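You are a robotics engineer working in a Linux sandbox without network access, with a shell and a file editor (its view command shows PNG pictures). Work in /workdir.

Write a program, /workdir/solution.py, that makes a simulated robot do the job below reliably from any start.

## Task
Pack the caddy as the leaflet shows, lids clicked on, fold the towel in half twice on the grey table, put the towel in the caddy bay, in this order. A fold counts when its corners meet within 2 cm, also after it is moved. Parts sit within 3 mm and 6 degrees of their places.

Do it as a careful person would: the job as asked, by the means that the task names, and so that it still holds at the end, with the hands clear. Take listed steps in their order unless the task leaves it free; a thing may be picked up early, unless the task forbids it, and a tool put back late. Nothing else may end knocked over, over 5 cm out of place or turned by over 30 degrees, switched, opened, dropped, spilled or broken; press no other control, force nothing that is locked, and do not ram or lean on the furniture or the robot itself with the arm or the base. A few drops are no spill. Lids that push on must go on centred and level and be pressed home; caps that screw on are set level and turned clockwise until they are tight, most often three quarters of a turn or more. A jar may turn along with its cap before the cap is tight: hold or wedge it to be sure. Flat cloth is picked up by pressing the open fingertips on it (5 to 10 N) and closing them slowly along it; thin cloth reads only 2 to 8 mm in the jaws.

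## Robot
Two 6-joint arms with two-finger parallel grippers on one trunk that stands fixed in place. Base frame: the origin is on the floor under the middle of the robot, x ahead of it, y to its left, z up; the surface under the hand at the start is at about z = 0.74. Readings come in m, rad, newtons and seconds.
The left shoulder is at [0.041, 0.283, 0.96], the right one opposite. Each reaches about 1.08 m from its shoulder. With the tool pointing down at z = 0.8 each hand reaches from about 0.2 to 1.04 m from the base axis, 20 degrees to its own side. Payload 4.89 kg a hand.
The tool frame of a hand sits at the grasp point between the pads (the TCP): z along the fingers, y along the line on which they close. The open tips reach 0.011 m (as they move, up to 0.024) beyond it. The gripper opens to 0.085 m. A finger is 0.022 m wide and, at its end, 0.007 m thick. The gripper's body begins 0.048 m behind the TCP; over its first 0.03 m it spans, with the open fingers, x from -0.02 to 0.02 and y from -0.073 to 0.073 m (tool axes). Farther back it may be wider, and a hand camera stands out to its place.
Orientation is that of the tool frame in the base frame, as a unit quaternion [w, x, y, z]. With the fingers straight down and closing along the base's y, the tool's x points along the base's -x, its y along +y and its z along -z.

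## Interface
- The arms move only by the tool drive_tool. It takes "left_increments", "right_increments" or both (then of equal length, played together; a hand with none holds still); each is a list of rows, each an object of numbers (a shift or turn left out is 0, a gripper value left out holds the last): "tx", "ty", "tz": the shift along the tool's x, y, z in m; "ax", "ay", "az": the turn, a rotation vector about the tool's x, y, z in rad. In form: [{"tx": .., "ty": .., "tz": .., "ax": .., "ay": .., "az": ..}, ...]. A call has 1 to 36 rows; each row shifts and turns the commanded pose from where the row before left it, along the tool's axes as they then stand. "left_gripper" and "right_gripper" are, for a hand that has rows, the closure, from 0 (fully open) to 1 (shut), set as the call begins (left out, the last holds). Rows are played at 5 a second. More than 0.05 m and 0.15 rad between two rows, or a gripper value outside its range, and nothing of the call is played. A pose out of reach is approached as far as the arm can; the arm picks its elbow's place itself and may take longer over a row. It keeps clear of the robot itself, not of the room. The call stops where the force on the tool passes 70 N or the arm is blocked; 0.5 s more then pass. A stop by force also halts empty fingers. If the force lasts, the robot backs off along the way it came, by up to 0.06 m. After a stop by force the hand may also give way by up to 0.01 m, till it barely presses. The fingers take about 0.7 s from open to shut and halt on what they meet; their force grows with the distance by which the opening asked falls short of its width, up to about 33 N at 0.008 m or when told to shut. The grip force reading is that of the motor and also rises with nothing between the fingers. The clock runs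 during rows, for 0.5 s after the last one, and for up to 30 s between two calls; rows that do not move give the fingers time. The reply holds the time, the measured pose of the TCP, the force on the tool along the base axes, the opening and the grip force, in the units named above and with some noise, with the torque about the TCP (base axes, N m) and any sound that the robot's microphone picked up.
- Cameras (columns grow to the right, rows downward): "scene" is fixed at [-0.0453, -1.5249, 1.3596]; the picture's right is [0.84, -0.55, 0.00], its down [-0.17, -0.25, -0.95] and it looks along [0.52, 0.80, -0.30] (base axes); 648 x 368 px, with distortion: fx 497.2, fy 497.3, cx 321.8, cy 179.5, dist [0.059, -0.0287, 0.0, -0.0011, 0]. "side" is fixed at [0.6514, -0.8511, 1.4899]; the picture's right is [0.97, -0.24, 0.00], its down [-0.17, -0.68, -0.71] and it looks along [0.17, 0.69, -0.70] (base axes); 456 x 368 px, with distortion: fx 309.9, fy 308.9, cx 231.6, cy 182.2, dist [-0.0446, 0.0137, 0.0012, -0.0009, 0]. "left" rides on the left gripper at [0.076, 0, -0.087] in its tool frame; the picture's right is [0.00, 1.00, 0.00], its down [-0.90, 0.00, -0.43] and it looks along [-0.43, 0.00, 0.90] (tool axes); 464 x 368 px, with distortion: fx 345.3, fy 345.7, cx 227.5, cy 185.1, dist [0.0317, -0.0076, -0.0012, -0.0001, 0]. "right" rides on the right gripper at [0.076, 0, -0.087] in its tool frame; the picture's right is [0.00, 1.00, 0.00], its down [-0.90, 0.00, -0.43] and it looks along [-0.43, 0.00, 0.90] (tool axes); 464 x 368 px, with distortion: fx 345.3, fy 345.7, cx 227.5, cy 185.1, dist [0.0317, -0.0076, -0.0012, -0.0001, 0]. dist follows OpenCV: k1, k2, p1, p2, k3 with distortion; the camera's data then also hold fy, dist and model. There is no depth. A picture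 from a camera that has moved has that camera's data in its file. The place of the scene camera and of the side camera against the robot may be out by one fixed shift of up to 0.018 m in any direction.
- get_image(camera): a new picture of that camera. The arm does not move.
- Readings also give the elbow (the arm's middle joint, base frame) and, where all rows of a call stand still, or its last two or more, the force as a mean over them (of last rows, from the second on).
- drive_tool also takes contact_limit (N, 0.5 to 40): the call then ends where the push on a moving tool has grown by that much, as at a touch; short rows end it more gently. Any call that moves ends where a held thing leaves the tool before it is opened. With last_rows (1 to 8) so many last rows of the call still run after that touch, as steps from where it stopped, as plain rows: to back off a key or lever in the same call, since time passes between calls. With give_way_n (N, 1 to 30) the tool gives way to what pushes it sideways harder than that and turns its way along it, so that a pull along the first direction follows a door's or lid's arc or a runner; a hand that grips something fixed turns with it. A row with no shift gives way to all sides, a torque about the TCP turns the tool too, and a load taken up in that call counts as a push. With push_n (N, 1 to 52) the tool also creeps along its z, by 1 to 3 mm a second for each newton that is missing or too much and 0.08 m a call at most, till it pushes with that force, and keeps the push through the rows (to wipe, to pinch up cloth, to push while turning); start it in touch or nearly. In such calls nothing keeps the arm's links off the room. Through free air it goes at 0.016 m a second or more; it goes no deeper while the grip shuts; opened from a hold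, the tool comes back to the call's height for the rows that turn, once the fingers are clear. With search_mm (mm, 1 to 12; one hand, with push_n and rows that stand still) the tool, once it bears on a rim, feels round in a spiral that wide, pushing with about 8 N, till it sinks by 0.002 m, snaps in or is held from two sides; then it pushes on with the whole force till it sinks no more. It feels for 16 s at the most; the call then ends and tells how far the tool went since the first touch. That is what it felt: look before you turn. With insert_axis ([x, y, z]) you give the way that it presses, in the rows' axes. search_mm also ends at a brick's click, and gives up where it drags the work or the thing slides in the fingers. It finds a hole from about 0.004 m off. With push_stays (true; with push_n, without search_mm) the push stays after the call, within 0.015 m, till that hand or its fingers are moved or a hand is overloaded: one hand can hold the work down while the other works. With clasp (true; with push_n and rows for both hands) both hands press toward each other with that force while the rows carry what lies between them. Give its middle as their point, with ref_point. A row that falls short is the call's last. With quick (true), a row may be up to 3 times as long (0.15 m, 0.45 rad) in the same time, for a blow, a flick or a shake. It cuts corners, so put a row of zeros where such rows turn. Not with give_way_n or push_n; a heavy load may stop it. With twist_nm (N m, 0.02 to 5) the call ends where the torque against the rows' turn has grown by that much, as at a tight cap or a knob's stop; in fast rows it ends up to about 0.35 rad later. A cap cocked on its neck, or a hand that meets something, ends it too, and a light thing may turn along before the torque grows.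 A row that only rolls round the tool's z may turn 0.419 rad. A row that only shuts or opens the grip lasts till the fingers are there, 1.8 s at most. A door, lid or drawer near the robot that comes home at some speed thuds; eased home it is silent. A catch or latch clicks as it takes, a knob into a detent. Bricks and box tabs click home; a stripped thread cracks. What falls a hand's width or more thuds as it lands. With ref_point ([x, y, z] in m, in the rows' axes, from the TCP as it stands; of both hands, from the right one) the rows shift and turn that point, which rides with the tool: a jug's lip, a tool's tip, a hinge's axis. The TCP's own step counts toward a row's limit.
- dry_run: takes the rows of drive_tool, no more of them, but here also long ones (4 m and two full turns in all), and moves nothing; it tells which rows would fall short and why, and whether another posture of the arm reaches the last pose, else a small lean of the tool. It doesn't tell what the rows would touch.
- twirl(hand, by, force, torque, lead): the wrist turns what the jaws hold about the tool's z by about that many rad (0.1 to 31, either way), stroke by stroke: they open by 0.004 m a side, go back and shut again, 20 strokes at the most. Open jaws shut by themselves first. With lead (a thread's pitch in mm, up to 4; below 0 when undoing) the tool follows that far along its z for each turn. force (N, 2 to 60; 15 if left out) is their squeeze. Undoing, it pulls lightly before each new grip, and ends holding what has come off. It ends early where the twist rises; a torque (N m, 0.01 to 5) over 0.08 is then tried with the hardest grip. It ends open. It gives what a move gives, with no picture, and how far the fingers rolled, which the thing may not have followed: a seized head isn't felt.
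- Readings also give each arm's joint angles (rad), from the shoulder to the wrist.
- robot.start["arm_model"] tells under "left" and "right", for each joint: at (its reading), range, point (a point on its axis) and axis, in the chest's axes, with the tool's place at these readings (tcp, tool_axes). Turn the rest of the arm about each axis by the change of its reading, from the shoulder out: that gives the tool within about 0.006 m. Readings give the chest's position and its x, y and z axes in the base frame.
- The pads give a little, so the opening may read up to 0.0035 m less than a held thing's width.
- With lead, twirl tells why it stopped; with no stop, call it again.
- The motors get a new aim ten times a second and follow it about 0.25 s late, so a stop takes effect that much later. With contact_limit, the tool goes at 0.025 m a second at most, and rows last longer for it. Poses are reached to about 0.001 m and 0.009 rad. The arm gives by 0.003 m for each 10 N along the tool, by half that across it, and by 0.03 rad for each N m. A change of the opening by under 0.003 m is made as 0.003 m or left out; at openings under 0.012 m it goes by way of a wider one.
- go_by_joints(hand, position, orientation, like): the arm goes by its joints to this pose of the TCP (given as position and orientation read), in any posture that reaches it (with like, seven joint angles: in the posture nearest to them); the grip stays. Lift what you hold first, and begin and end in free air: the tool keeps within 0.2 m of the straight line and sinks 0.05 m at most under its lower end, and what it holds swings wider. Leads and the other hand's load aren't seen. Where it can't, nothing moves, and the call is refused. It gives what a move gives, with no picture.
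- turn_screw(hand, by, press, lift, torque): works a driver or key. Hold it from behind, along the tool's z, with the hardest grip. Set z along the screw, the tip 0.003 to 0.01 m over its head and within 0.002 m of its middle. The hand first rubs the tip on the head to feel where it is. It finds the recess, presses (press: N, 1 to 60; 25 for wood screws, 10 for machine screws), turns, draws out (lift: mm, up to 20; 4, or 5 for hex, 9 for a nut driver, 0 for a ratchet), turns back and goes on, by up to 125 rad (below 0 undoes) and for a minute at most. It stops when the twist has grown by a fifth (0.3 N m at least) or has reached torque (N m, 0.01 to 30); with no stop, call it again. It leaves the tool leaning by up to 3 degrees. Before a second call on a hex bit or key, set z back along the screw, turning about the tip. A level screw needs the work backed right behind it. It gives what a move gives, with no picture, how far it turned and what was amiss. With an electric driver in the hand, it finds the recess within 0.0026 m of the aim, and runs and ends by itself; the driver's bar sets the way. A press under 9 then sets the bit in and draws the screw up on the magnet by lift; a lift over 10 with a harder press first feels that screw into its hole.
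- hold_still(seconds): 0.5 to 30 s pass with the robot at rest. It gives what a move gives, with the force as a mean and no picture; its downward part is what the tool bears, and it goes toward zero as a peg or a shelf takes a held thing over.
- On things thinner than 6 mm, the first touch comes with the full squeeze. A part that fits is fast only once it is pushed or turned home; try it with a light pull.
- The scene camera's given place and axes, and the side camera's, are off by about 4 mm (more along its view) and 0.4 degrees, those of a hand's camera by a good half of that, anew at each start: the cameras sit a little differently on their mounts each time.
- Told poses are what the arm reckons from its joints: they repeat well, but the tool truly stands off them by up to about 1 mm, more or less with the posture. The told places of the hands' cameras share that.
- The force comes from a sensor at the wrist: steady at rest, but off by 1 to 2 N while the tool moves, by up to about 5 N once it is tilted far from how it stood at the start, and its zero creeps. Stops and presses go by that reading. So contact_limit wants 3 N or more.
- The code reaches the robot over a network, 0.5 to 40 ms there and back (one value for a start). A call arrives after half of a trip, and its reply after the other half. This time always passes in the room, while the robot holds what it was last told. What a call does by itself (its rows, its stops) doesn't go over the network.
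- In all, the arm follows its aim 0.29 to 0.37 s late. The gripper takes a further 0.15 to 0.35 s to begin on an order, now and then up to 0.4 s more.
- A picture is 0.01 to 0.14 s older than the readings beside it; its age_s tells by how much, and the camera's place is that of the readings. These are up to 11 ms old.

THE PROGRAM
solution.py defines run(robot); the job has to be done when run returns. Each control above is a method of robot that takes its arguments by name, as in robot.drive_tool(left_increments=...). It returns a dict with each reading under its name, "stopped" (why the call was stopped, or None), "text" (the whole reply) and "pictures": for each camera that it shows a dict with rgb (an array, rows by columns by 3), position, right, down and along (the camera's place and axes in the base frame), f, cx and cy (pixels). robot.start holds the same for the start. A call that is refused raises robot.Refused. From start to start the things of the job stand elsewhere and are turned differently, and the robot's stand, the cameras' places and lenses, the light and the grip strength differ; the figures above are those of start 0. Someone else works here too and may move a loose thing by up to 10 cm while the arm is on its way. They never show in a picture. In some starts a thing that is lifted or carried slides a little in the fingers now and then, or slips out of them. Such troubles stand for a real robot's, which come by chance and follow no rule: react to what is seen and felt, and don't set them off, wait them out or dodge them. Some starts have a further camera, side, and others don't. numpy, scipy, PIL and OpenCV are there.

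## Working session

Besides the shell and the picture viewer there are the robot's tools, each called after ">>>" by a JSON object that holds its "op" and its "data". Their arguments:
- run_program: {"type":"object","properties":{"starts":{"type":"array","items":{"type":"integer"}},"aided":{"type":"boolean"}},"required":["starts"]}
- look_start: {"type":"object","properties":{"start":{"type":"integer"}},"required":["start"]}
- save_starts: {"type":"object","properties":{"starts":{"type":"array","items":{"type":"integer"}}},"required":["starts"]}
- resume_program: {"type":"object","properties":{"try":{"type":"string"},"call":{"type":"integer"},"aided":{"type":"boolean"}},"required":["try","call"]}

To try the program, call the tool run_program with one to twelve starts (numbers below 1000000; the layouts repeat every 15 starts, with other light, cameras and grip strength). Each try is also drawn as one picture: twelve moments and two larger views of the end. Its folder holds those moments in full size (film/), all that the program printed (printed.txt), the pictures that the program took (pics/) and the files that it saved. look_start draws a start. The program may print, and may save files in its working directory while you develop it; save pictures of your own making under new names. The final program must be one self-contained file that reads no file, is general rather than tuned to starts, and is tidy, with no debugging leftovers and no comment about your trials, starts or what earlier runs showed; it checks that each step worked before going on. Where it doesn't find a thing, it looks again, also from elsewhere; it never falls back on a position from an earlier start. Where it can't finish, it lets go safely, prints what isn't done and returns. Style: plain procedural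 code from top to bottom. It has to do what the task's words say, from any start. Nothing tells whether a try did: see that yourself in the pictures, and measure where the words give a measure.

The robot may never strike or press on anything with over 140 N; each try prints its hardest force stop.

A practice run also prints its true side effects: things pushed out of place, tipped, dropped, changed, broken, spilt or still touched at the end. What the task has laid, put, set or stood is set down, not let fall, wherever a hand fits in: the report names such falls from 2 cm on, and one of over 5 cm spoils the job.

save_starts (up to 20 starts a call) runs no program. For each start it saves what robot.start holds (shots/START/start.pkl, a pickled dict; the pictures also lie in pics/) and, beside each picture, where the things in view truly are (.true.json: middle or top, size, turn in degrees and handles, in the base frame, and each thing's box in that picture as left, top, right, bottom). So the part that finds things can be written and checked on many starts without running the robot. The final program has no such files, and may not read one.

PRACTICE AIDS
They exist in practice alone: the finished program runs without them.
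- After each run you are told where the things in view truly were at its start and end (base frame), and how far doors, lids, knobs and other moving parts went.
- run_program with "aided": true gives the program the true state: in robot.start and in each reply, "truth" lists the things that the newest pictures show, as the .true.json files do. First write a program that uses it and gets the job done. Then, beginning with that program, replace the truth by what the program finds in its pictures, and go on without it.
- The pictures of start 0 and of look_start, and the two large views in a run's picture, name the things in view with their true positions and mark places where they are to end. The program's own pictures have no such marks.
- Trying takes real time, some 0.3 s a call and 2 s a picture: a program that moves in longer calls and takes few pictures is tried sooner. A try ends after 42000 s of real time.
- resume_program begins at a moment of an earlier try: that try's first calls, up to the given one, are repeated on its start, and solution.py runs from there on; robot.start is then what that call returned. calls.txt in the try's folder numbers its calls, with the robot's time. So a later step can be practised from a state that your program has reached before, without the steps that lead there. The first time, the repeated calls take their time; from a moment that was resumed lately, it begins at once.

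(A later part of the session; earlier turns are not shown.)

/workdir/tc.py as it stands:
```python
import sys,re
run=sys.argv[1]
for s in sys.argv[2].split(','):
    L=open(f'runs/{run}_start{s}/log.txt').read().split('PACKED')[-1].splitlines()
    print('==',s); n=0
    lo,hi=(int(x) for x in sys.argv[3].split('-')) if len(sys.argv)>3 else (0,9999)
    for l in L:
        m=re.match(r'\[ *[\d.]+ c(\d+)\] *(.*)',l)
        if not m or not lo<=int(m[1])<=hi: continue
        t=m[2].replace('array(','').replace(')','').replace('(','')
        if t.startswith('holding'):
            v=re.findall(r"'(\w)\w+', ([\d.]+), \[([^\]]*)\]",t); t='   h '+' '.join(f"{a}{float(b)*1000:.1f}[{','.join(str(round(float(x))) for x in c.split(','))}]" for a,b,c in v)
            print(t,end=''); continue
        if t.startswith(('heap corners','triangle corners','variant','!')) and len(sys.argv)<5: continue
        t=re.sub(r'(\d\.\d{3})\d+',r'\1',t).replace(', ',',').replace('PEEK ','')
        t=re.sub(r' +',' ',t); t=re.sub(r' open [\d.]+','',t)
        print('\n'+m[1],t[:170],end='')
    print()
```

```bash
cd /workdir && python3 tc.py 019 72,78,79,82 | cut -c1-190 | grep -v "^$" | head -150
```

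```text
== 72
372 survey [[930,416,3],[938,256,3],[853,263,33],[692,411,3]] d [160,174,238,90,291,221] top 54 tips []
372 near corners [0.691 0.411] [0.8 0.196] 0.241 area 0.431
374 close look [ 6.298 -1.904]
376 pressed 0.003 [-0.6 -0.4 3.2]
381 pinched [[930,416,3],[938,256,3],[851,265,33],[728,396,2]] d [160,173,203,92,252,182] top 54 tips [[728,394,2]]   h l4.0[-1,0,6]   h l4.0[0,0,1]   h l3.6[-1,-1,0]
387 trailed [[782,144,3],[752,-59,6],[702,189,18],[822,403,39]] d [205,93,265,253,468,246] top 50 tips [[819,403,39]]
387 trail length 0.465 [ 0.755 -0.058]
389 close look [-1.125 0.75 ]
391 pressed 0.003 [-0.2 -0.4 1.9]
396 pinched [[783,145,3],[762,-23,6],[702,189,18],[822,403,39]] d [169,93,263,221,431,246] top 50 tips [[819,403,39],[764,-21,2]]   h l3.6[0,0,0] r4.0[1,0,4]   h l3.6[0,0,0] r4.0[0,0,-1]   h
399 hang2 [[567,5,-110],[516,-88,115],[402,212,-74],[519,316,111]] d [249,267,385,372,404,242] top 129 tips [[516,317,110],[516,-86,110]]   h l3.6[-1,0,0] r3.6[0,0,-1]
401 draped [[655,3,3],[856,-86,18],[638,202,3],[859,313,12]] d [220,200,371,362,399,247] top 33 tips [[855,315,11],[856,-85,13]]   h l3.6[0,-2,1]
406 beneath False 0.236
408 close look [2.573 0.723]
410 pressed 0.003 [-0.5 0.2 1.9]
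415 pinched [[654,14,3],[866,-98,4],[683,199,2],[858,315,20]] d [240,187,364,349,413,211] top 40 tips [[855,315,20],[684,199,2]]   h l3.6[0,-1,1] r3.2[0,0,5]   h l3.6[0,0,0] r3.2[0,-1,0]   h
418 hang2 [[547,154,-99],[523,-117,-94],[514,-83,287],[515,135,287]] d [272,454,388,383,457,218] top 297 tips [[515,134,286],[515,-83,287]]   h l3.6[-1,0,0] r3.2[0,0,0]
420 draped [[575,166,-1],[574,-109,2],[962,-85,12],[948,133,13]] d [275,461,375,389,446,218] top 31 tips [[948,132,12],[963,-85,12]]
424 near corners [0.572 0.164] [ 0.572 -0.108] 0.273 area 1.006
426 hem corners {'left': [0.57 ,0.165],'right': [ 0.569,-0.113]}
427 hem [[575,166,-1],[574,-109,1],[983,-107,14],[984,149,16]] d [275,491,410,409,485,256] top 16 tips []
429 under [[575,166,-1],[574,-109,1],[983,-107,14],[984,149,16]] d [275,491,410,409,485,256] top 16 tips []
436 clasped [[582,158,31],[581,-105,31],[983,-107,14],[984,149,16]] d [263,481,402,402,477,256] top 31 tips [[601,132,23],[601,-79,23]]   h l3.2[-1,1,4] r2.7[1,1,1]   h l2.7[0,-1,0] r2.7[0,0
439 hang2 [[516,153,299],[517,-106,302],[509,-113,-111],[499,155,-115]] d [259,489,414,413,492,268] top 302 tips [[516,128,280],[517,-80,280]]   h l2.7[-1,0,1] r2.7[0,0,0]
441 draped [[961,151,51],[959,-105,53],[585,-112,-8],[584,159,-7]] d [256,463,382,379,463,271] top 56 tips [[964,125,33],[963,-77,34]]   h l2.7[-1,1,2] r2.7[1,0,0]
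444 lower corners [[0.575,0.165],[0.575,-0.114]]
445 back [[597,153,70],[596,-103,72],[585,-112,-8],[584,159,-7]] d [256,277,78,81,274,271] top 72 tips [[610,127,54],[610,-77,55]]   h l2.7[0,1,3] r2.7[1,0,2]
447 over [[587,154,37],[587,-104,36],[585,-112,-8],[584,158,-7]] d [258,270,44,45,266,270] top 38 tips [[608,128,29],[608,-78,28]]
449 opened [[580,154,24],[582,-107,27],[585,-112,-8],[584,158,-7]] d [261,268,32,35,267,270] top 29 tips []
452 rectangle [0.208 0.281 0.207 0.278 ] 0.058 [[0.576,-0.114],[0.785,-0.116],[0.785,0.164],[0.577,0.163]]
453 fold1 [[578,158,5],[577,-109,11],[585,-112,-9],[584,159,-8]] d [267,270,14,22,269,271] top 14 tips []
456 under [[578,158,5],[577,-109,11],[585,-112,-9],[584,159,-8]] d [267,270,14,22,269,271] top 14 tips []
462 clasped [[600,155,28],[576,-107,11],[584,-110,-9],[592,156,29]] d [264,268,8,22,264,269] top 30 tips [[609,140,23]]   h l4.4[-1,1,4]
464 close look [-0.500 -0.893]
466 pressed 0.006 [-0.1 0. 2.4]
472 pinched [[600,155,29],[576,-107,11],[584,-110,-9],[592,156,30]] d [264,268,8,22,264,269] top 31 tips [[610,139,24],[762,123,4]]   h l4.4[-2,1,3] r8.8[1,2,5]   h l4.4[0,1,4] r8.4[0,0,3]
475 over [[596,-97,37],[576,-108,11],[585,-111,-9],[589,-106,40]] d [35,49,12,22,32,49] top 49 tips [[606,-84,33],[763,-83,22]]
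479 far let go [[596,-97,36],[577,-108,11],[585,-111,-9],[589,-106,40]] d [33,48,12,22,31,49] top 49 tips [[606,-84,33]]
481 opened [[586,-96,30],[576,-108,11],[585,-111,-9],[584,-110,41]] d [25,42,18,22,31,50] top 45 tips []
484 rectangle [0.218 0.150 0.221 0.142 ] 0.032 [[0.575,-0.122],[0.793,-0.134],[0.797,0.015],[0.576,0.019]]
485 fold2 [[578,-106,15],[575,-107,10],[584,-109,-9],[582,-119,29]] d [6,25,20,21,24,39] top 38 tips []
487 under [[578,-106,15],[575,-107,10],[584,-109,-9],[582,-119,29]] d [6,25,20,21,24,39] top 38 tips []
493 clasped [[582,-117,32],[584,-110,29],[592,-112,24],[585,-120,43]] d [8,14,12,10,17,22] top 43 tips [[607,-93,22]]   h r9.2[2,0,1]
493 low 0.040   h r9.2[-1,0,-2]   h r9.2[0,1,1]
496 in bay [[783,-454,60],[780,-455,57],[783,-450,50],[790,-451,65]] d [4,11,9,9,13,17] top 65 tips [[762,-440,41]]
501 end [[784,-468,17],[780,-473,13],[781,-470,7],[784,-467,31]] d [8,11,14,7,19,24] top 47 tips []
501 rectangle [0.212 0.139 0.213 0.127] 0.028 [[-0.103,-0.063],[0.108,-0.079],[0.113,0.059],[-0.100,0.063]]
501 wall 4057.809
== 78
487 survey [[888,330,4],[895,172,3],[808,181,45],[650,316,3]] d [158,174,238,97,284,212] top 53 tips []
487 near corners [0.648 0.316] [0.755 0.119] 0.224 area 0.412
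489 close look [ 1.651 -0.421]
491 pressed 0.003 [0. 0.9 1.2]
496 pinched [[888,330,4],[895,172,3],[807,181,45],[682,302,2]] d [158,174,208,98,250,179] top 53 tips [[683,301,2]]   h l4.0[-1,1,5]   h l3.5[0,1,-1]   h l3.5[1,1,-1]
502 trailed [[759,142,3],[734,-50,8],[677,213,10],[825,401,42]] d [194,109,270,269,461,241] top 50 tips [[823,400,42]]
502 trail length 0.458 [ 0.735 -0.05 ]
504 close look [-0.611 -0.444]
506 pressed 0.003 [-1.2 -0.2 2.7]
511 pinched [[760,143,3],[749,-19,7],[677,213,10],[825,401,42]] d [162,109,269,243,428,241] top 50 tips [[823,400,42],[751,-17,2]]   h r5.6[-2,-1,5] l3.5[1,1,-1]   h r5.6[-1,1,0] l3.5[1,1,-2
514 hang2 [[612,13,-94],[515,-91,117],[396,214,-83],[517,313,111]] d [254,295,376,384,404,249] top 130 tips [[514,313,110],[514,-89,111]]   h r5.1[0,1,1] l3.5[0,0,-1]
516 draped [[654,-3,3],[856,-91,19],[629,206,3],[857,312,13]] d [221,210,375,374,403,252] top 32 tips [[855,312,13],[855,-90,13]]   h l3.5[0,1,-1]
521 beneath False 0.241
523 close look [2.858 0.702]
525 pressed 0.003 [-0.1 -0.5 2.8]
530 pinched [[653,9,3],[865,-102,10],[676,204,3],[857,313,20]] d [239,196,366,360,415,212] top 35 tips [[855,313,20],[677,204,2]]   h r4.8[-2,0,4] l3.5[0,1,-1]   h r2.9[-1,0,0] l3.5[0,1,-2] 
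533 hang2 [[524,143,-103],[497,-130,-91],[514,-88,288],[514,128,286]] d [275,454,389,382,457,216] top 298 tips [[514,127,285],[514,-87,287]]   h r2.9[0,-1,2] l3.5[0,1,-1]
535 draped [[576,160,-13],[572,-115,-3],[960,-87,13],[945,129,12]] d [275,457,371,389,446,217] top 22 tips [[945,128,12],[960,-86,13]]
539 near corners [0.572 0.156] [ 0.571 -0.111] 0.267 area 0.978
541 hem corners {'left': [0.563 ,0.159],'right': [ 0.564 ,-0.117]}
542 hem [[576,160,-14],[572,-115,-6],[975,-107,18],[978,150,14]] d [275,481,403,404,485,257] top 18 tips []
544 under [[576,160,-14],[572,-115,-6],[975,-107,18],[978,150,14]] d [275,481,403,404,485,257] top 18 tips []
551 clasped [[574,154,29],[578,-109,31],[975,-107,18],[978,150,14]] d [263,479,404,397,477,257] top 31 tips [[595,126,24],[596,-84,24]]   h r2.9[-2,-2,1] l2.9[3,-2,2]   h r2.9[-1,0,0] l2.9[0
554 hang2 [[511,151,301],[515,-109,302],[492,-115,-112],[513,152,-112]] d [260,492,413,415,489,268] top 302 tips [[515,123,280],[515,-84,280]]   h r2.9[-1,-1,0] l2.9[1,0,-1]
556 draped [[959,152,53],[958,-109,54],[585,-117,-9],[586,153,-10]] d [261,465,378,378,459,270] top 55 tips [[963,123,34],[962,-81,35]]   h r2.9[-2,0,1] l2.9[2,-1,0]
559 lower corners [[0.578,0.158],[0.575,-0.119]]
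560 back [[591,152,68],[595,-108,70],[585,-117,-8],[586,153,-10]] d [260,280,78,79,273,270] top 72 tips [[609,123,56],[609,-82,52]]   h r2.9[-2,-2,1] l2.9[3,-2,2]
562 over [[588,151,30],[586,-109,37],[584,-117,-8],[586,153,-10]] d [260,271,40,46,266,270] top 37 tips [[610,123,27],[607,-84,29]]
564 opened [[578,150,21],[581,-111,28],[584,-117,-8],[586,153,-10]] d [261,269,32,37,267,270] top 30 tips []
567 rectangle [0.209 0.280 0.207 0.279 ] 0.058 [[0.574,-0.119],[0.783,-0.119],[0.782,0.160],[0.574,0.159]]
568 fold1 [[579,154,0],[576,-113,10],[586,-117,-9],[586,154,-11]] d [267,271,13,22,268,271] top 14 tips []
571 under [[579,154,0],[576,-113,10],[586,-117,-9],[586,154,-11]] d [267,271,13,22,268,271] top 14 tips []
577 clasped [[587,154,32],[575,-111,10],[584,-115,-9],[588,153,29]] d [266,272,3,21,265,271] top 32 tips [[606,135,23]]   h l4.5[3,-3,1]
579 close look [-0.500 -1.572]
581 pressed 0.006 [-1.4 0. 2.7]
587 pinched [[586,154,32],[575,-111,10],[584,-115,-9],[588,153,29]] d [266,272,4,21,265,271] top 32 tips [[606,135,23],[759,119,5]]   h r8.0[0,0,4] l4.5[3,-2,1]   h r7.7[-2,0,3] l4.8[4,-2,2]
590 over [[584,-103,41],[575,-110,11],[584,-115,-9],[588,-111,42]] d [32,51,9,22,34,51] top 45 tips [[604,-89,34],[761,-86,23]]
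594 far let go [[583,-103,41],[575,-110,11],[585,-114,-9],[587,-111,42]] d [32,51,9,23,33,51] top 42 tips [[604,-89,34]]
596 opened [[578,-101,35],[574,-109,11],[584,-113,-9],[586,-113,42]] d [26,46,16,23,33,51] top 42 tips []
599 rectangle [0.215 0.151 0.219 0.142 ] 0.032 [[0.573,-0.123],[0.788,-0.138],[0.792,0.012],[0.573,0.018]]
600 fold2 [[576,-107,22],[573,-108,10],[583,-112,-9],[583,-119,27]] d [12,32,15,22,23,37] top 39 tips []
602 under [[576,-107,22],[573,-108,10],[583,-112,-9],[583,-119,27]] d [12,32,15,22,23,37] top 39 tips []
608 clasped [[577,-115,34],[582,-109,30],[589,-113,26],[583,-123,34]] d [9,15,10,9,15,14] top 41 tips [[604,-108,23]]   h r9.1[-2,-2,1]
608 low 0.040   h r8.8[-1,0,0]   h r8.8[-2,1,0]
611 in bay [[786,-550,63],[782,-548,57],[790,-545,51],[795,-545,61]] d [7,14,10,10,14,11] top 64 tips [[781,-533,41]]
616 end [[781,-566,17],[777,-562,12],[784,-559,7],[786,-559,26]] d [8,13,12,9,17,19] top 53 tips []
616 rectangle [0.208 0.132 0.211 0.124] 0.027 [[-0.097,-0.063],[0.109,-0.088],[0.117,0.044],[-0.093,0.061]]
616 wall 4564.980
== 79
432 survey [[856,258,4],[876,99,3],[751,114,70],[619,255,3]] d [160,190,237,143,301,204] top 70 tips []
432 near corners [0.62 0.258] [0.664 0.105] 0.159 area 0.430
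434 close look [ 1.401 -3.930]
436 pressed 0.003 [-0.7 0.7 3.1]
441 pinched [[856,258,5],[876,99,3],[751,115,69],[648,235,2]] d [160,189,209,142,265,172] top 69 tips [[649,234,2]]   h l5.6[-1,0,5]   h l5.3[0,1,-1]   h l5.3[0,-1,1]
447 trailed [[762,150,3],[766,-57,3],[688,210,16],[821,402,42]] d [207,96,262,278,464,235] top 52 tips [[819,401,41]]
447 trail length 0.460 [ 0.767 -0.056]
449 close look [ 0.047 -0.381 ]
451 pressed 0.003 [-0.4 -0.2 3.3]
456 pinched [[762,150,3],[777,-21,2],[688,210,16],[821,402,42]] d [172,96,262,248,427,235] top 52 tips [[818,401,41],[778,-20,2]]   h r5.6[-1,-2,5] l5.3[0,0,1]   h r5.6[0,0,-1] l5.3[0,-1,-1]
459 hang2 [[593,0,-109],[517,-92,110],[509,209,-101],[519,312,111]] d [249,225,389,368,404,236] top 121 tips [[516,313,111],[516,-91,109]]   h r5.3[0,-1,-1] l5.3[0,0,0]
461 draped [[658,-7,3],[857,-88,15],[623,212,3],[857,310,12]] d [215,222,374,381,398,254] top 28 tips [[854,311,11],[855,-87,14]]   h l5.3[0,0,-1]
466 beneath False 0.244
468 close look [2.035 0.488]
470 pressed 0.004 [-0.9 -0.6 1.9]
475 pinched [[658,7,3],[857,-112,3],[668,207,3],[856,312,21]] d [232,200,364,371,424,216] top 31 tips [[854,311,21],[669,208,2]]   h r3.6[-1,-1,4] l5.3[0,0,-1]   h r3.3[0,-1,-1] l5.3[0,0,0] 
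478 hang2 [[541,143,-102],[513,-124,-94],[515,-86,290],[514,128,287]] d [269,455,390,386,457,214] top 300 tips [[515,127,286],[515,-86,289]]   h r3.3[-1,-1,-1] l5.3[-1,0,0]
480 draped [[577,165,-8],[571,-110,-5],[959,-90,12],[948,127,14]] d [275,460,374,389,446,217] top 30 tips [[949,125,14],[960,-89,12]]
484 near corners [0.575 0.163] [ 0.571 -0.105] 0.268 area 0.991
486 hem corners {'left': [0.567 ,0.163],'right': [ 0.565,-0.115 ]}
487 hem [[576,165,-6],[571,-110,-6],[980,-113,11],[984,145,16]] d [275,491,409,409,486,258] top 16 tips []
489 under [[576,165,-6],[571,-110,-6],[980,-113,11],[984,145,16]] d [275,491,409,409,486,258] top 16 tips []
496 clasped [[578,160,24],[576,-108,32],[980,-113,11],[984,145,16]] d [268,486,406,405,480,258] top 32 tips [[598,130,23],[597,-81,23]]   h r2.6[-1,-1,1] l2.6[-2,0,0]   h r2.6[0,0,-1] l2.6[0
499 hang2 [[513,154,298],[516,-111,305],[506,-122,-107],[501,143,-117]] d [265,490,415,412,493,265] top 305 tips [[516,123,280],[516,-84,281]]   h r2.6[0,-1,-1] l2.6[-1,-1,-1]
501 draped [[960,153,49],[959,-112,57],[585,-113,-9],[581,155,-5]] d [265,463,383,380,467,268] top 59 tips [[963,122,33],[963,-83,35]]   h r2.6[-1,-1,0] l2.6[-1,0,0]
504 lower corners [[0.577,0.160],[0.574,-0.116]]
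505 back [[595,154,65],[595,-109,72],[585,-113,-9],[581,155,-6]] d [263,277,72,82,276,268] top 72 tips [[610,123,55],[610,-83,53]]   h r2.6[-1,-1,0] l2.6[-2,0,0]
507 over [[592,154,31],[583,-108,38],[585,-113,-9],[581,155,-5]] d [262,270,38,47,266,268] top 38 tips [[610,124,28],[607,-81,29]]
509 opened [[581,152,20],[580,-110,31],[585,-113,-8],[581,155,-6]] d [262,267,26,39,268,268] top 31 tips []
512 rectangle [0.21 0.281 0.208 0.279 ] 0.058 [[0.575,-0.118],[0.785,-0.120],[0.785,0.161],[0.577,0.160]]
513 fold1 [[579,156,6],[576,-113,9],[585,-113,-9],[581,157,-7]] d [269,269,13,20,271,270] top 14 tips []
516 under [[579,156,6],[576,-113,9],[585,-113,-9],[581,157,-7]] d [269,269,13,20,271,270] top 14 tips []
522 clasped [[587,150,33],[576,-113,9],[585,-113,-9],[590,146,29]] d [264,266,6,20,260,262] top 36 tips [[609,145,23]]   h l5.0[-1,0,0]   h l4.3[0,-1,0]
524 crimp [[605,150,38],[576,-113,9],[585,-113,-9],[603,146,36]] d [266,268,5,20,262,263] top 39 tips [[609,145,16]]   h l4.3[-2,1,0]
526 bent [[587,150,33],[576,-113,9],[585,-113,-9],[590,146,30]] d [264,266,6,20,260,262] top 37 tips [[609,145,23]]
528 close look [-0.500 -0.894]
530 pressed 0.006 [-0.2 -0.6 2.6]
536 pinched [[587,150,33],[576,-113,9],[585,-113,-9],[590,146,30]] d [264,266,6,20,260,262] top 37 tips [[609,145,23],[762,121,4]]   h r8.9[0,0,6] l4.3[-2,0,-1]   h r7.9[-3,-2,2] l4.3[2,1,1]
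539 over [[583,-96,41],[576,-109,12],[585,-110,-9],[588,-102,41]] d [33,52,8,23,32,51] top 44 tips [[606,-97,33],[763,-87,22]]
543 far let go [[582,-96,41],[575,-105,12],[584,-106,-8],[587,-102,41]] d [31,50,8,22,32,49] top 43 tips [[605,-97,33]]
545 opened [[576,-93,35],[573,-104,10],[582,-105,-9],[582,-99,50]] d [27,46,17,21,41,59] top 50 tips []
548 rectangle [0.216 0.149 0.219 0.147 ] 0.032 [[0.574,-0.124],[0.790,-0.138],[0.796,0.010],[0.576,0.022]]
549 fold2 [[574,-116,11],[572,-104,8],[582,-104,-9],[573,-110,28]] d [13,25,18,20,21,39] top 39 tips []
551 under [[574,-116,11],[572,-104,8],[582,-104,-9],[573,-110,28]] d [13,25,18,20,21,39] top 39 tips []
557 clasped [[583,-120,32],[582,-106,30],[590,-107,25],[586,-101,35]] d [14,16,19,9,8,12] top 47 tips [[606,-95,23]]   h r9.2[-1,-1,0]
557 low 0.040   h r9.2[0,-1,-1]   h r9.2[0,0,-2]
560 in bay [[794,-537,58],[782,-540,57],[785,-535,50],[776,-534,59]] d [12,12,18,9,9,13] top 65 tips [[770,-521,39]]
565 end [[792,-553,17],[777,-561,13],[780,-557,7],[775,-552,33]] d [17,16,23,8,22,27] top 45 tips []
565 rectangle [0.214 0.143 0.212 0.136] 0.030 [[-0.105,-0.068],[0.108,-0.086],[0.114,0.056],[-0.097,0.067]]
565 wall 4393.713
== 82
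```

```bash
cd /workdir && for s in 80 81 82 83; do echo "=== $s"; sed '/PACKED/q' runs/019_start$s/log.txt | grep -v "stops so far" | grep -E "DROPPED|FOUND|Trying|GAVE|seize|drag|put_down|CAP|PACKED|watch|Trace|Error|find_div" | sed 's/array(//g; s/  */ /g' | cut -c1-200 | head -32; done; grep -h variant runs/019_start*/log.txt
```

```text
=== 80
[ 28.5 c19] find_dividers -> [[ 0.9656, -0.3472, -0.0056]), [ 0.9657, -0.3113, -0.0043]), [ 0.9656, -0.2753, -0.0064])]
[ 58.7 c36] find_dividers -> [[ 0.9658, -0.3111, -0.0006]), [ 0.9659, -0.2752, -0.0039])]
[ 92.1 c56] find_dividers -> [[ 0.9658, -0.2752, -0.0046])]
[ 225.6 c125] DROPPED ('bottle', 'red') [ 0.9206 -0.1348 0.9537 0.4123 0.0444 0.1177] 0.5000
[ 225.6 c125] Trying again: the red bottle slipped out of the fingers
[ 243.6 c138] FOUND ('bottle', 'red') [ 0.9243 -0.1366 0.8252] tilt 1 TRUE [([0.924, -0.136, 0.81], 0)]
[ 243.6 c138] seize ('right', [ 0.921 , -0.137 , 0.9053, 0.1771, 0.0495, 0.3149]), 0.055, 0.041) off ([-0.0025, 0. , 0.8881, 0.1745, -0. , 0. ]), (0.0))
[ 265.4 c147] Trying again: missed the red bottle
[ 283.7 c160] FOUND ('bottle', 'red') [ 0.9247 -0.1364 0.8301] tilt 1 TRUE [([0.924, -0.136, 0.81], 0)]
[ 283.7 c160] seize ('right', [ 0.922 , -0.1365, 0.8573, 0.1909, 0.0189, 0.1314]), 0.066, 0.052) off ([-0.0022, 0. , 0.8353, 0.1745, -0. , 0. ]), (0.0))
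[ 316.6 c172] put_down -> 
[ 456.5 c236] Trying again: can't find the red bottle
[ 467.5 c239] GAVE UP gave up after several tries
[ 625.8 c311] Trying again: can't find the red bottle
[ 820.1 c400] Trying again: can't find the red bottle
[ 900.5 c437] CAP reached
=== 81
[ 28.5 c19] find_dividers -> [[ 0.9654, -0.3461, 0.0046]), [ 0.9654, -0.3099, 0.0057]), [ 0.9652, -0.274 , 0.0017])]
[ 56.5 c34] find_dividers -> [[ 0.9653, -0.3098, 0.0026]), [ 0.9652, -0.2739, 0.0009])]
[ 72.8 c44] DROPPED ('divider', 'grey') [ 0.9486 -0.3116 0.908 0.2589 -0.0004 -0.0104] 0.0900
[ 72.8 c44] Trying again: the grey divider slipped out of the fingers
[ 80.3 c49] find_dividers -> [[ 0.9653, -0.2738, 0.0009])]
[ 128.2 c74] FOUND ('divider', 'grey') [ 0.9783 -0.2743 0.7986] tilt 116 TRUE [([0.965, -0.274, 0.782], 0)]
[ 128.2 c74] seize ('right', [ 0.9621, -0.2748, 0.8356, 0.4127, 0.0119, -0.018 ]), 0.017, 0.003) off ([-0. , -0.0343, 0.7835, 0. , 1.0123, 0. ]), (0.5585053606381858))
[ 155.8 c85] put_down -> 
[ 171.2 c95] FOUND ('divider', 'grey') [ 0.7265 -0.3103 0.7455] tilt 90 TRUE [([0.727, -0.31, 0.746], 90)]
[ 171.2 c95] seize ('right', [ 0.7271, -0.3053, 0.762 , -0. , 0. , 1.4449]), 0.077, 0.063) off ([ 0.005, 0. , 0.758, -0. , -0. , 0. ]), (0.0))
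[ 198.1 c106] put_down -> 
[ 213.4 c116] FOUND ('divider', 'grey') [ 0.6029 -0.6998 0.7415] tilt 90 TRUE [([0.603, -0.7, 0.742], 90)]
[ 213.4 c116] seize ('right', [ 0.5645, -0.6997, 0.7415, 1.5708, -0.0048, -1.5739]), 0.017, 0.003) off ([ 0. , 0.0326, 0.7818, -0. , -1.0123, 0. ]), (0.5585053606381856))
[ 228.4 c118] Trying again: the right hand fell short of its goal
[ 239.2 c123] find_dividers -> []
[ 253.8 c133] FOUND ('divider', 'grey') [ 0.6031 -0.6999 0.7415] tilt 90 TRUE [([0.603, -0.7, 0.742], 90)]
[ 253.8 c133] seize ('right', [ 0.5647, -0.6997, 0.7415, 1.5708, -0.0058, -1.5745]), 0.017, 0.003) off ([ 0. , 0.0326, 0.7818, -0. , -1.0123, 0. ]), (0.5585053606381858))
[ 269.3 c135] Trying again: the right hand fell short of its goal
[ 276.1 c138] GAVE UP gave up after several tries
[ 280.1 c140] find_dividers -> []
[ 294.6 c150] FOUND ('divider', 'grey') [ 0.603 -0.6999 0.7415] tilt 90 TRUE [([0.603, -0.7, 0.742], 90)]
[ 294.6 c150] seize ('right', [ 0.5646, -0.7 , 0.7415, 1.5708, 0.0051, -1.5676]), 0.017, 0.003) off ([-0. , 0.0326, 0.7818, 0. , -1.0123, 0. ]), (0.5585053606381856))
[ 309.2 c152] Trying again: the right hand fell short of its goal
[ 319.9 c157] find_dividers -> []
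[ 334.5 c167] FOUND ('divider', 'grey') [ 0.6031 -0.6997 0.7415] tilt 90 TRUE [([0.603, -0.7, 0.742], 90)]
[ 334.5 c167] seize ('right', [ 0.5647, -0.6997, 0.7415, 1.5708, -0.0016, -1.5718]), 0.017, 0.003) off ([ 0. , 0.0326, 0.7818, -0. , -1.0123, 0. ]), (0.5585053606381856))
[ 349.1 c169] Trying again: the right hand fell short of its goal
[ 359.8 c174] find_dividers -> []
[ 374.4 c184] FOUND ('divider', 'grey') [ 0.6032 -0.6999 0.7415] tilt 90 TRUE [([0.603, -0.7, 0.742], 90)]
[ 374.4 c184] seize ('right', [ 0.5648, -0.6998, 0.7415, 1.5708, -0.0046, -1.5737]), 0.017, 0.003) off ([ 0. , -0.0326, 0.7818, -0. , 1.0123, 0. ]), (0.5585053606381858))
[ 389.3 c186] Trying again: the right hand fell short of its goal
[ 396.1 c189] GAVE UP gave up after several tries
=== 82
[ 27.5 c19] find_dividers -> [[ 0.9657, -0.3964, -0.0027]), [ 0.9659, -0.3604, 0.0004]), [ 0.9656, -0.3243, -0.0017])]
[ 60.4 c39] find_dividers -> [[ 0.9658, -0.3601, 0.0023]), [ 0.9657, -0.324 , -0.0002])]
[ 89.8 c56] find_dividers -> [[ 0.9658, -0.3241, -0.0004])]
[ 293.4 c164] Trying again: the green lid slipped out of the fingers
[ 336.0 c189] FOUND ('lid', 'green') [0.7999 0.0169 0.748 ] tilt 0 TRUE [([0.799, 0.016, 0.757], 0)]
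[ 441.7 c242] DROPPED ('lid', 'red') [ 0.8233 -0.215 0.9358 -0.0004 -0.0008 0.2237] 0.8000
[ 441.7 c242] Trying again: the red lid slipped out of the fingers
[ 500.9 c275] FOUND ('lid', 'red') [ 0.7462 -0.0528 0.7617] tilt 138 TRUE [([0.748, -0.059, 0.755], 136)]
[ 500.9 c275] seize ('right', [ 0.7485, -0.0581, 0.7727, -0.1873, 0.4443, 1.9697]), 0.061, 0.047) off ([ 0.0117, 0. , 0.7655, -1.2217, -0. , 0. ]), (0.6981317007977319))
[ 533.8 c287] put_down -> 
[ 548.9 c297] FOUND ('lid', 'red') [ 0.7341 -0.3449 0.752 ] tilt 0 TRUE [([0.734, -0.345, 0.761], 0)]
[ 579.3 c311] Trying again: the lid doesn't go onto its bottle
[ 587.9 c315] put_down -> 
[ 657.3 c358] put_down -> 
[ 734.3 c408] sight ('stopwatch', 'black') -> [ 0.9819 -0.5505 1.9976]
[ 743.8 c414] pick ('stopwatch', 'black') -> False
[ 754.2 c418] put_down -> 
[ 757.2 c420] sight ('stopwatch', 'black') -> [ 0.7402 -0.3787 2.1459]
[ 765.8 c426] pick ('stopwatch', 'black') -> True
[ 771.8 c428] DROPPED ('stopwatch', 'black') [ 0.7164 -0.5214 0.8412 -0.0005 -0.0002 -1.253 ] 0.8900
[ 771.8 c428] Trying again: the black stopwatch slipped out of the fingers
[ 792.9 c443] lie ('stopwatch', 'black') 0.6700 [ 0.7664 -0.6594 0.7513] axes [-0.0535 -0.0146 0.9985] [0.6139 0.7882 0.0444]
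[ 815.6 c453] lie ('stopwatch', 'black') 0.6600 [ 0.7665 -0.66 0.7503] axes [-0.0042 -0.0386 0.9992] [0.6025 0.7974 0.0333]
[ 815.6 c453] FOUND ('stopwatch', 'black') [ 0.7665 -0.66 0.749 ] tilt 0 TRUE [([0.766, -0.66, 0.75], 0)]
[ 824.2 c455] sight ('stopwatch', 'black') -> [ 0.7662 -0.6588 -0.6662]
[ 831.9 c460] pick ('stopwatch', 'black') -> True
[ 835.2 c462] watch in hand [-0.0001 0.0005 -0.003 ] 1.0000
[ 844.5 c468] watch short 0.0000 0.0083 [1.3 0. 0.6]
[ 848.3 c471] watch short -0.0015 0.0083 [ 0.7 -0.3 -0.3]
[ 854.7 c476] watch short 0.0015 0.0008 [0.7 0.1 0.5]
[ 857.3 c479] sight ('stopwatch', 'black') -> [ 0.7169 -0.5376 0.0309]
[ 861.5 c481] watch off [0.0006 0.0004 0.0001]
=== 83
[ 28.6 c19] find_dividers -> [[ 0.9645, -0.4461, -0.0035]), [ 0.9647, -0.4101, 0.0038]), [ 0.9647, -0.3741, -0.0013])]
[ 40.3 c25] Trying again: the grey divider slipped out of the fingers
[ 48.0 c30] find_dividers -> [[ 0.9646, -0.4104, -0.0012]), [ 0.9645, -0.3743, -0.0009])]
[ 72.6 c45] FOUND ('divider', 'grey') [ 0.978 -0.4098 0.8001] tilt 39 TRUE [([0.965, -0.41, 0.782], 0)]
[ 72.6 c45] seize ('right', [ 0.9822, -0.4096, 0.8349, 0.1908, -0.006 , -0.0016]), 0.017, 0.003) off ([ 0.0107, -0.0295, 0.7798, 0. , 1.0821, 0. ]), (0.4886921905584125))
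[ 101.4 c56] put_down -> 
[ 116.7 c66] FOUND ('divider', 'grey') [ 0.7194 -0.3509 0.7455] tilt 90 TRUE [([0.721, -0.351, 0.746], 90)]
[ 116.7 c66] seize ('right', [ 0.7217, -0.3465, 0.762 , 0. , 0. , 1.0948]), 0.077, 0.063) off ([ 0.005, 0. , 0.758, 0. , -0. , 0. ]), (0.0))
[ 141.7 c75] put_down -> 
[ 156.8 c85] FOUND ('divider', 'grey') [ 0.6021 -0.1005 0.7415] tilt 90 TRUE [([0.603, -0.1, 0.742], 90)]
[ 156.8 c85] seize ('right', [ 0.5638, -0.101 , 0.7415, 1.5706, 0.0232, 1.5856]), 0.017, 0.003) off ([ 0. , 0.0326, 0.7818, -0. , -1.0123, 0. ]), (0.5585053606381858))
[ 167.4 c86] Trying again: the right hand fell short of its goal
[ 178.0 c91] find_dividers -> [[ 0.9643, -0.3743, -0.0017])]
[ 192.8 c101] FOUND ('divider', 'grey') [ 0.6021 -0.1004 0.7415] tilt 90 TRUE [([0.603, -0.1, 0.742], 90)]
[ 192.8 c101] seize ('right', [ 0.5638, -0.1011, 0.7415, 1.5706, 0.0268, 1.5879]), 0.017, 0.003) off ([ 0. , 0.0326, 0.7818, -0. , -1.0123, 0. ]), (0.5585053606381858))
[ 203.1 c102] Trying again: the right hand fell short of its goal
[ 209.7 c105] GAVE UP gave up after several tries
[ 213.7 c107] find_dividers -> [[ 0.9646, -0.3743, -0.0006])]
[ 228.6 c117] FOUND ('divider', 'grey') [ 0.602 -0.1007 0.7415] tilt 90 TRUE [([0.603, -0.1, 0.742], 90)]
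[ 228.6 c117] seize ('right', [ 0.5636, -0.1009, 0.7415, 1.5708, 0.0082, 1.576 ]), 0.017, 0.003) off ([-0. , -0.0326, 0.7818, 0. , 1.0123, 0. ]), (0.5585053606381856))
[ 239.0 c118] Trying again: the right hand fell short of its goal
[ 249.5 c123] find_dividers -> [[ 0.9645, -0.3741, -0.0013])]
[ 264.3 c133] FOUND ('divider', 'grey') [ 0.6025 -0.1003 0.7415] tilt 90 TRUE [([0.603, -0.1, 0.742], 90)]
[ 264.3 c133] seize ('right', [ 0.5641, -0.1012, 0.7415, 1.5704, 0.0366, 1.5941]), 0.017, 0.003) off ([-0. , 0.0326, 0.7818, 0. , -1.0123, 0. ]), (0.5585053606381858))
[ 275.3 c134] Trying again: the right hand fell short of its goal
[ 285.8 c139] find_dividers -> [[ 0.9649, -0.3743, -0.0001])]
[ 300.6 c149] FOUND ('divider', 'grey') [ 0.6022 -0.1003 0.7415] tilt 90 TRUE [([0.603, -0.1, 0.742], 90)]
[ 300.6 c149] seize ('right', [ 0.5638, -0.1005, 0.7415, 1.5708, 0.0084, 1.5761]), 0.017, 0.003) off ([-0. , -0.0326, 0.7818, 0. , 1.0123, 0. ]), (0.5585053606381853))
[ 310.6 c150] Trying again: the right hand fell short of its goal
[ 317.3 c153] GAVE UP gave up after several tries
[ 321.2 c155] find_dividers -> [[ 0.9648, -0.3743, -0.0024])]
[ 336.2 c165] FOUND ('divider', 'grey') [ 0.602 -0.1005 0.7415] tilt 90 TRUE [([0.603, -0.1, 0.742], 90)]
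[ 649.3 c366] variant 3 {'inset2': 0.024, 'bend': None, 'offset': 0.03, 'tilt3': 40, 'crimp': 0} middle 0.0244
[ 872.2 c481] variant 9 {'inset2': 0.024, 'bend': None, 'offset': 0.016, 'tilt3': 40, 'crimp': 0} middle 0.0200
[ 773.5 c426] variant 10 {'inset2': 0.015, 'bend': 10, 'offset': 0.03, 'tilt3': 40, 'crimp': 0} middle 0.0200
[ 861.5 c481] variant 13 {'inset2': 0.024, 'bend': 10, 'offset': 0.016, 'tilt3': 40, 'crimp': 1} middle 0.0200
```

```bash
cd /workdir && tail -n 45 runs/019_start82/log.txt | grep -v "stops so far" | cut -c1-220
```

```text
[1186.3 c671] PEEK trailed [[615, 282, 3], [819, 398, 38], [701, 50, 15], [779, -63, 3]] d [237, 248, 382, 368, 464, 138] open 0.6300 top 53 tips [[820, 399, 38]]
[1186.3 c671] trail length 0.4625 [ 0.781 -0.062]
[1188.7 c673] close look [-0.6667  0.619 ]
[1192.5 c675] pressed 0.0026 [0.  0.3 5.9]
[1198.1 c680] PEEK pinched [[615, 282, 3], [819, 398, 38], [703, 49, 14], [789, -26, 3]] d [237, 249, 354, 369, 426, 115] open 0.6100 top 53 tips [[819, 399, 39], [791, -25, 2]]
[1198.1 c680] holding [('right', array(0.0045), array([ 0. , -1.2,  7.1])), ('left', array(0.004), array([0.7, 0. , 0.3]))]
[1199.5 c681] holding [('right', array(0.004), array([1.3, 0.1, 0. ])), ('left', array(0.004), array([-0.2, -0.3,  0.2]))]
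[1203.9 c682] holding [('right', array(0.004), array([1.2, 0.7, 0.4])), ('left', array(0.004), array([ 0.7, -0.6,  0.4]))]
[1203.9 c683] PEEK hang2 [[500, 209, -95], [516, 311, 108], [426, -27, 68], [516, -90, 111]] d [228, 296, 363, 352, 401, 118] open 0.3800 top 123 tips [[518, 312, 109], [516, -89, 109]]
[1207.1 c684] holding [('right', array(0.004), array([ 0.4, -0.6,  1.1])), ('left', array(0.004), array([0.2, 1. , 1.2]))]
[1207.1 c685] PEEK draped [[625, 214, 3], [855, 310, 12], [742, -30, 19], [857, -90, 13]] d [249, 271, 383, 358, 400, 130] open 0.6200 top 28 tips [[856, 311, 12], [857, -89, 12]]
[1212.7 c688] holding [('left', array(0.004), array([ 2. , -0.7, -0.7]))]
[1214.2 c690] triangle corners [(array([ 0.7476, -0.0265]), (0.35483988634166064), 158, (0.81)), (array([0.6249, 0.2164]), (0.24987320402666754), 93, (0.14))]
[1214.2 c690] beneath False 0.2495
[1217.5 c692] close look [ 2.5999 -0.2249]
[1221.8 c694] pressed 0.0033 [ 0.8 -1.   2.6]
[1227.6 c699] PEEK pinched [[661, 203, 3], [855, 310, 20], [739, -29, 13], [840, -131, 3]] d [222, 245, 379, 358, 442, 144] open 0.6300 top 34 tips [[856, 311, 20], [663, 204, 2]]
[1227.6 c699] holding [('right', array(0.0048), array([-0.7, -0.4,  6.4])), ('left', array(0.004), array([ 1.9, -1.3, -0.1]))]
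[1228.9 c700] holding [('right', array(0.0045), array([ 0.7, -1. , -0.7])), ('left', array(0.004), array([ 0.8,  0.6, -0.4]))]
[1233.6 c701] holding [('right', array(0.0045), array([ 0.7, -0.4,  0.7])), ('left', array(0.004), array([0.1, 0.3, 0.4]))]
[1233.6 c702] PEEK hang2 [[516, -89, 288], [518, 126, 286], [525, 160, -94], [495, -106, -93]] d [215, 456, 382, 382, 445, 268] open 0.1100 top 301 tips [[517, 126, 287], [517, -88, 286]]
[1238.0 c703] holding [('right', array(0.0045), array([ 0.6, -0.6,  0.2])), ('left', array(0.004), array([0.1, 0.8, 0.4]))]
[1238.0 c704] PEEK draped [[962, -89, 13], [948, 128, 9], [572, 164, -3], [574, -106, 10]] d [217, 465, 388, 378, 441, 270] open 0.9500 top 24 tips [[947, 127, 10], [963, -88, 13]]
[1245.3 c708] near corners [0.573 0.16 ] [ 0.572 -0.109] 0.2690 area 0.9994
[1249.5 c710] hem corners {'left': array([0.567 , 0.1643]), 'right': array([ 0.5677, -0.115 ])}
[1249.5 c711] PEEK hem [[982, -107, 13], [984, 148, 3], [572, 164, -3], [573, -106, 8]] d [255, 492, 409, 412, 483, 270] open 0.9900 top 16 tips []
[1256.2 c713] PEEK under [[982, -107, 13], [984, 148, 3], [572, 164, -3], [573, -106, 8]] d [255, 492, 409, 412, 483, 270] open 0.9900 top 16 tips []
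[1261.8 c720] PEEK clasped [[982, -107, 13], [984, 148, 3], [580, 160, 35], [580, -108, 32]] d [255, 483, 402, 405, 479, 268] open 0.9800 top 35 tips [[599, 131, 24], [600, -81, 24]]
[1261.8 c720] holding [('right', array(0.0029), array([ 2.8, -3.4,  0.1])), ('left', array(0.0029), array([ 1.6,  0.2, -3.7]))]
[1264.8 c721] holding [('right', array(0.0029), array([ 1.2,  0.5, -0.5])), ('left', array(0.0029), array([ 0.9,  0.6, -0.6]))]
[1268.9 c722] holding [('right', array(0.0029), array([0.7, 0.2, 0. ])), ('left', array(0.0029), array([ 0.6, -0.5,  0.6]))]
[1268.9 c723] PEEK hang2 [[523, -114, -110], [485, 149, -113], [521, 153, 302], [518, -110, 303]] d [266, 491, 413, 417, 491, 263] open 0.0900 top 304 tips [[516, 124, 280], [517, -83, 280]]
[1272.8 c724] holding [('right', array(0.0029), array([ 0.7, -0.3,  0.2])), ('left', array(0.0029), array([ 0.1,  0.2, -0.4]))]
[1272.8 c725] PEEK draped [[584, -114, -8], [584, 155, 15], [968, 152, 55], [960, -112, 55]] d [270, 471, 381, 386, 463, 264] open 0.9400 top 57 tips [[965, 122, 34], [964, -83, 34]]
[1277.1 c726] holding [('right', array(0.0029), array([ 1.4, -1.8,  0.8])), ('left', array(0.0029), array([ 0.6,  0.6, -0.9]))]
[1277.1 c728] lower corners [[0.5759999999999996, 0.1610000000000008], [0.5760000000000001, -0.11799999999999944]]
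[1277.1 c729] PEEK back [[584, -114, -8], [584, 155, 15], [598, 152, 75], [596, -109, 71]] d [270, 279, 80, 62, 270, 261] open 0.5100 top 75 tips [[611, 122, 56], [611, -82, 53]]
[1279.5 c730] holding [('right', array(0.0029), array([ 2.9, -2.5,  0.5])), ('left', array(0.0029), array([ 1.6, -0.3, -2.9]))]
[1279.5 c731] PEEK over [[584, -114, -8], [584, 155, 15], [588, 154, 41], [586, -108, 38]] d [270, 272, 46, 26, 264, 262] open 0.5100 top 41 tips [[609, 124, 29], [609, -81, 28]]
[1280.9 c733] PEEK opened [[584, -114, -8], [584, 155, 15], [583, 154, 31], [586, -109, 33]] d [270, 271, 41, 16, 265, 263] open 0.5100 top 33 tips []
[1288.0 c736] rectangle [0.21   0.2817 0.209  0.279 ] 0.0587 [[0.5770000000000001, -0.11799999999999944], [0.7870000000000075, -0.11999999999999944], [0.7880000000000075, 0.16166666666666749], [0.5789999999999996, 0.1610
[1288.0 c737] PEEK fold1 [[584, -114, -8], [582, 157, 10], [577, 155, 17], [578, -112, 14]] d [272, 270, 23, 9, 269, 267] open 0.5200 top 17 tips []
[1297.2 c740] PEEK under [[584, -114, -8], [582, 157, 10], [577, 155, 17], [578, -112, 14]] d [272, 270, 23, 9, 269, 267] open 0.5200 top 17 tips []
[1304.8 c742] CAP reached
[1304.8 c742] wall 6580.1295
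```

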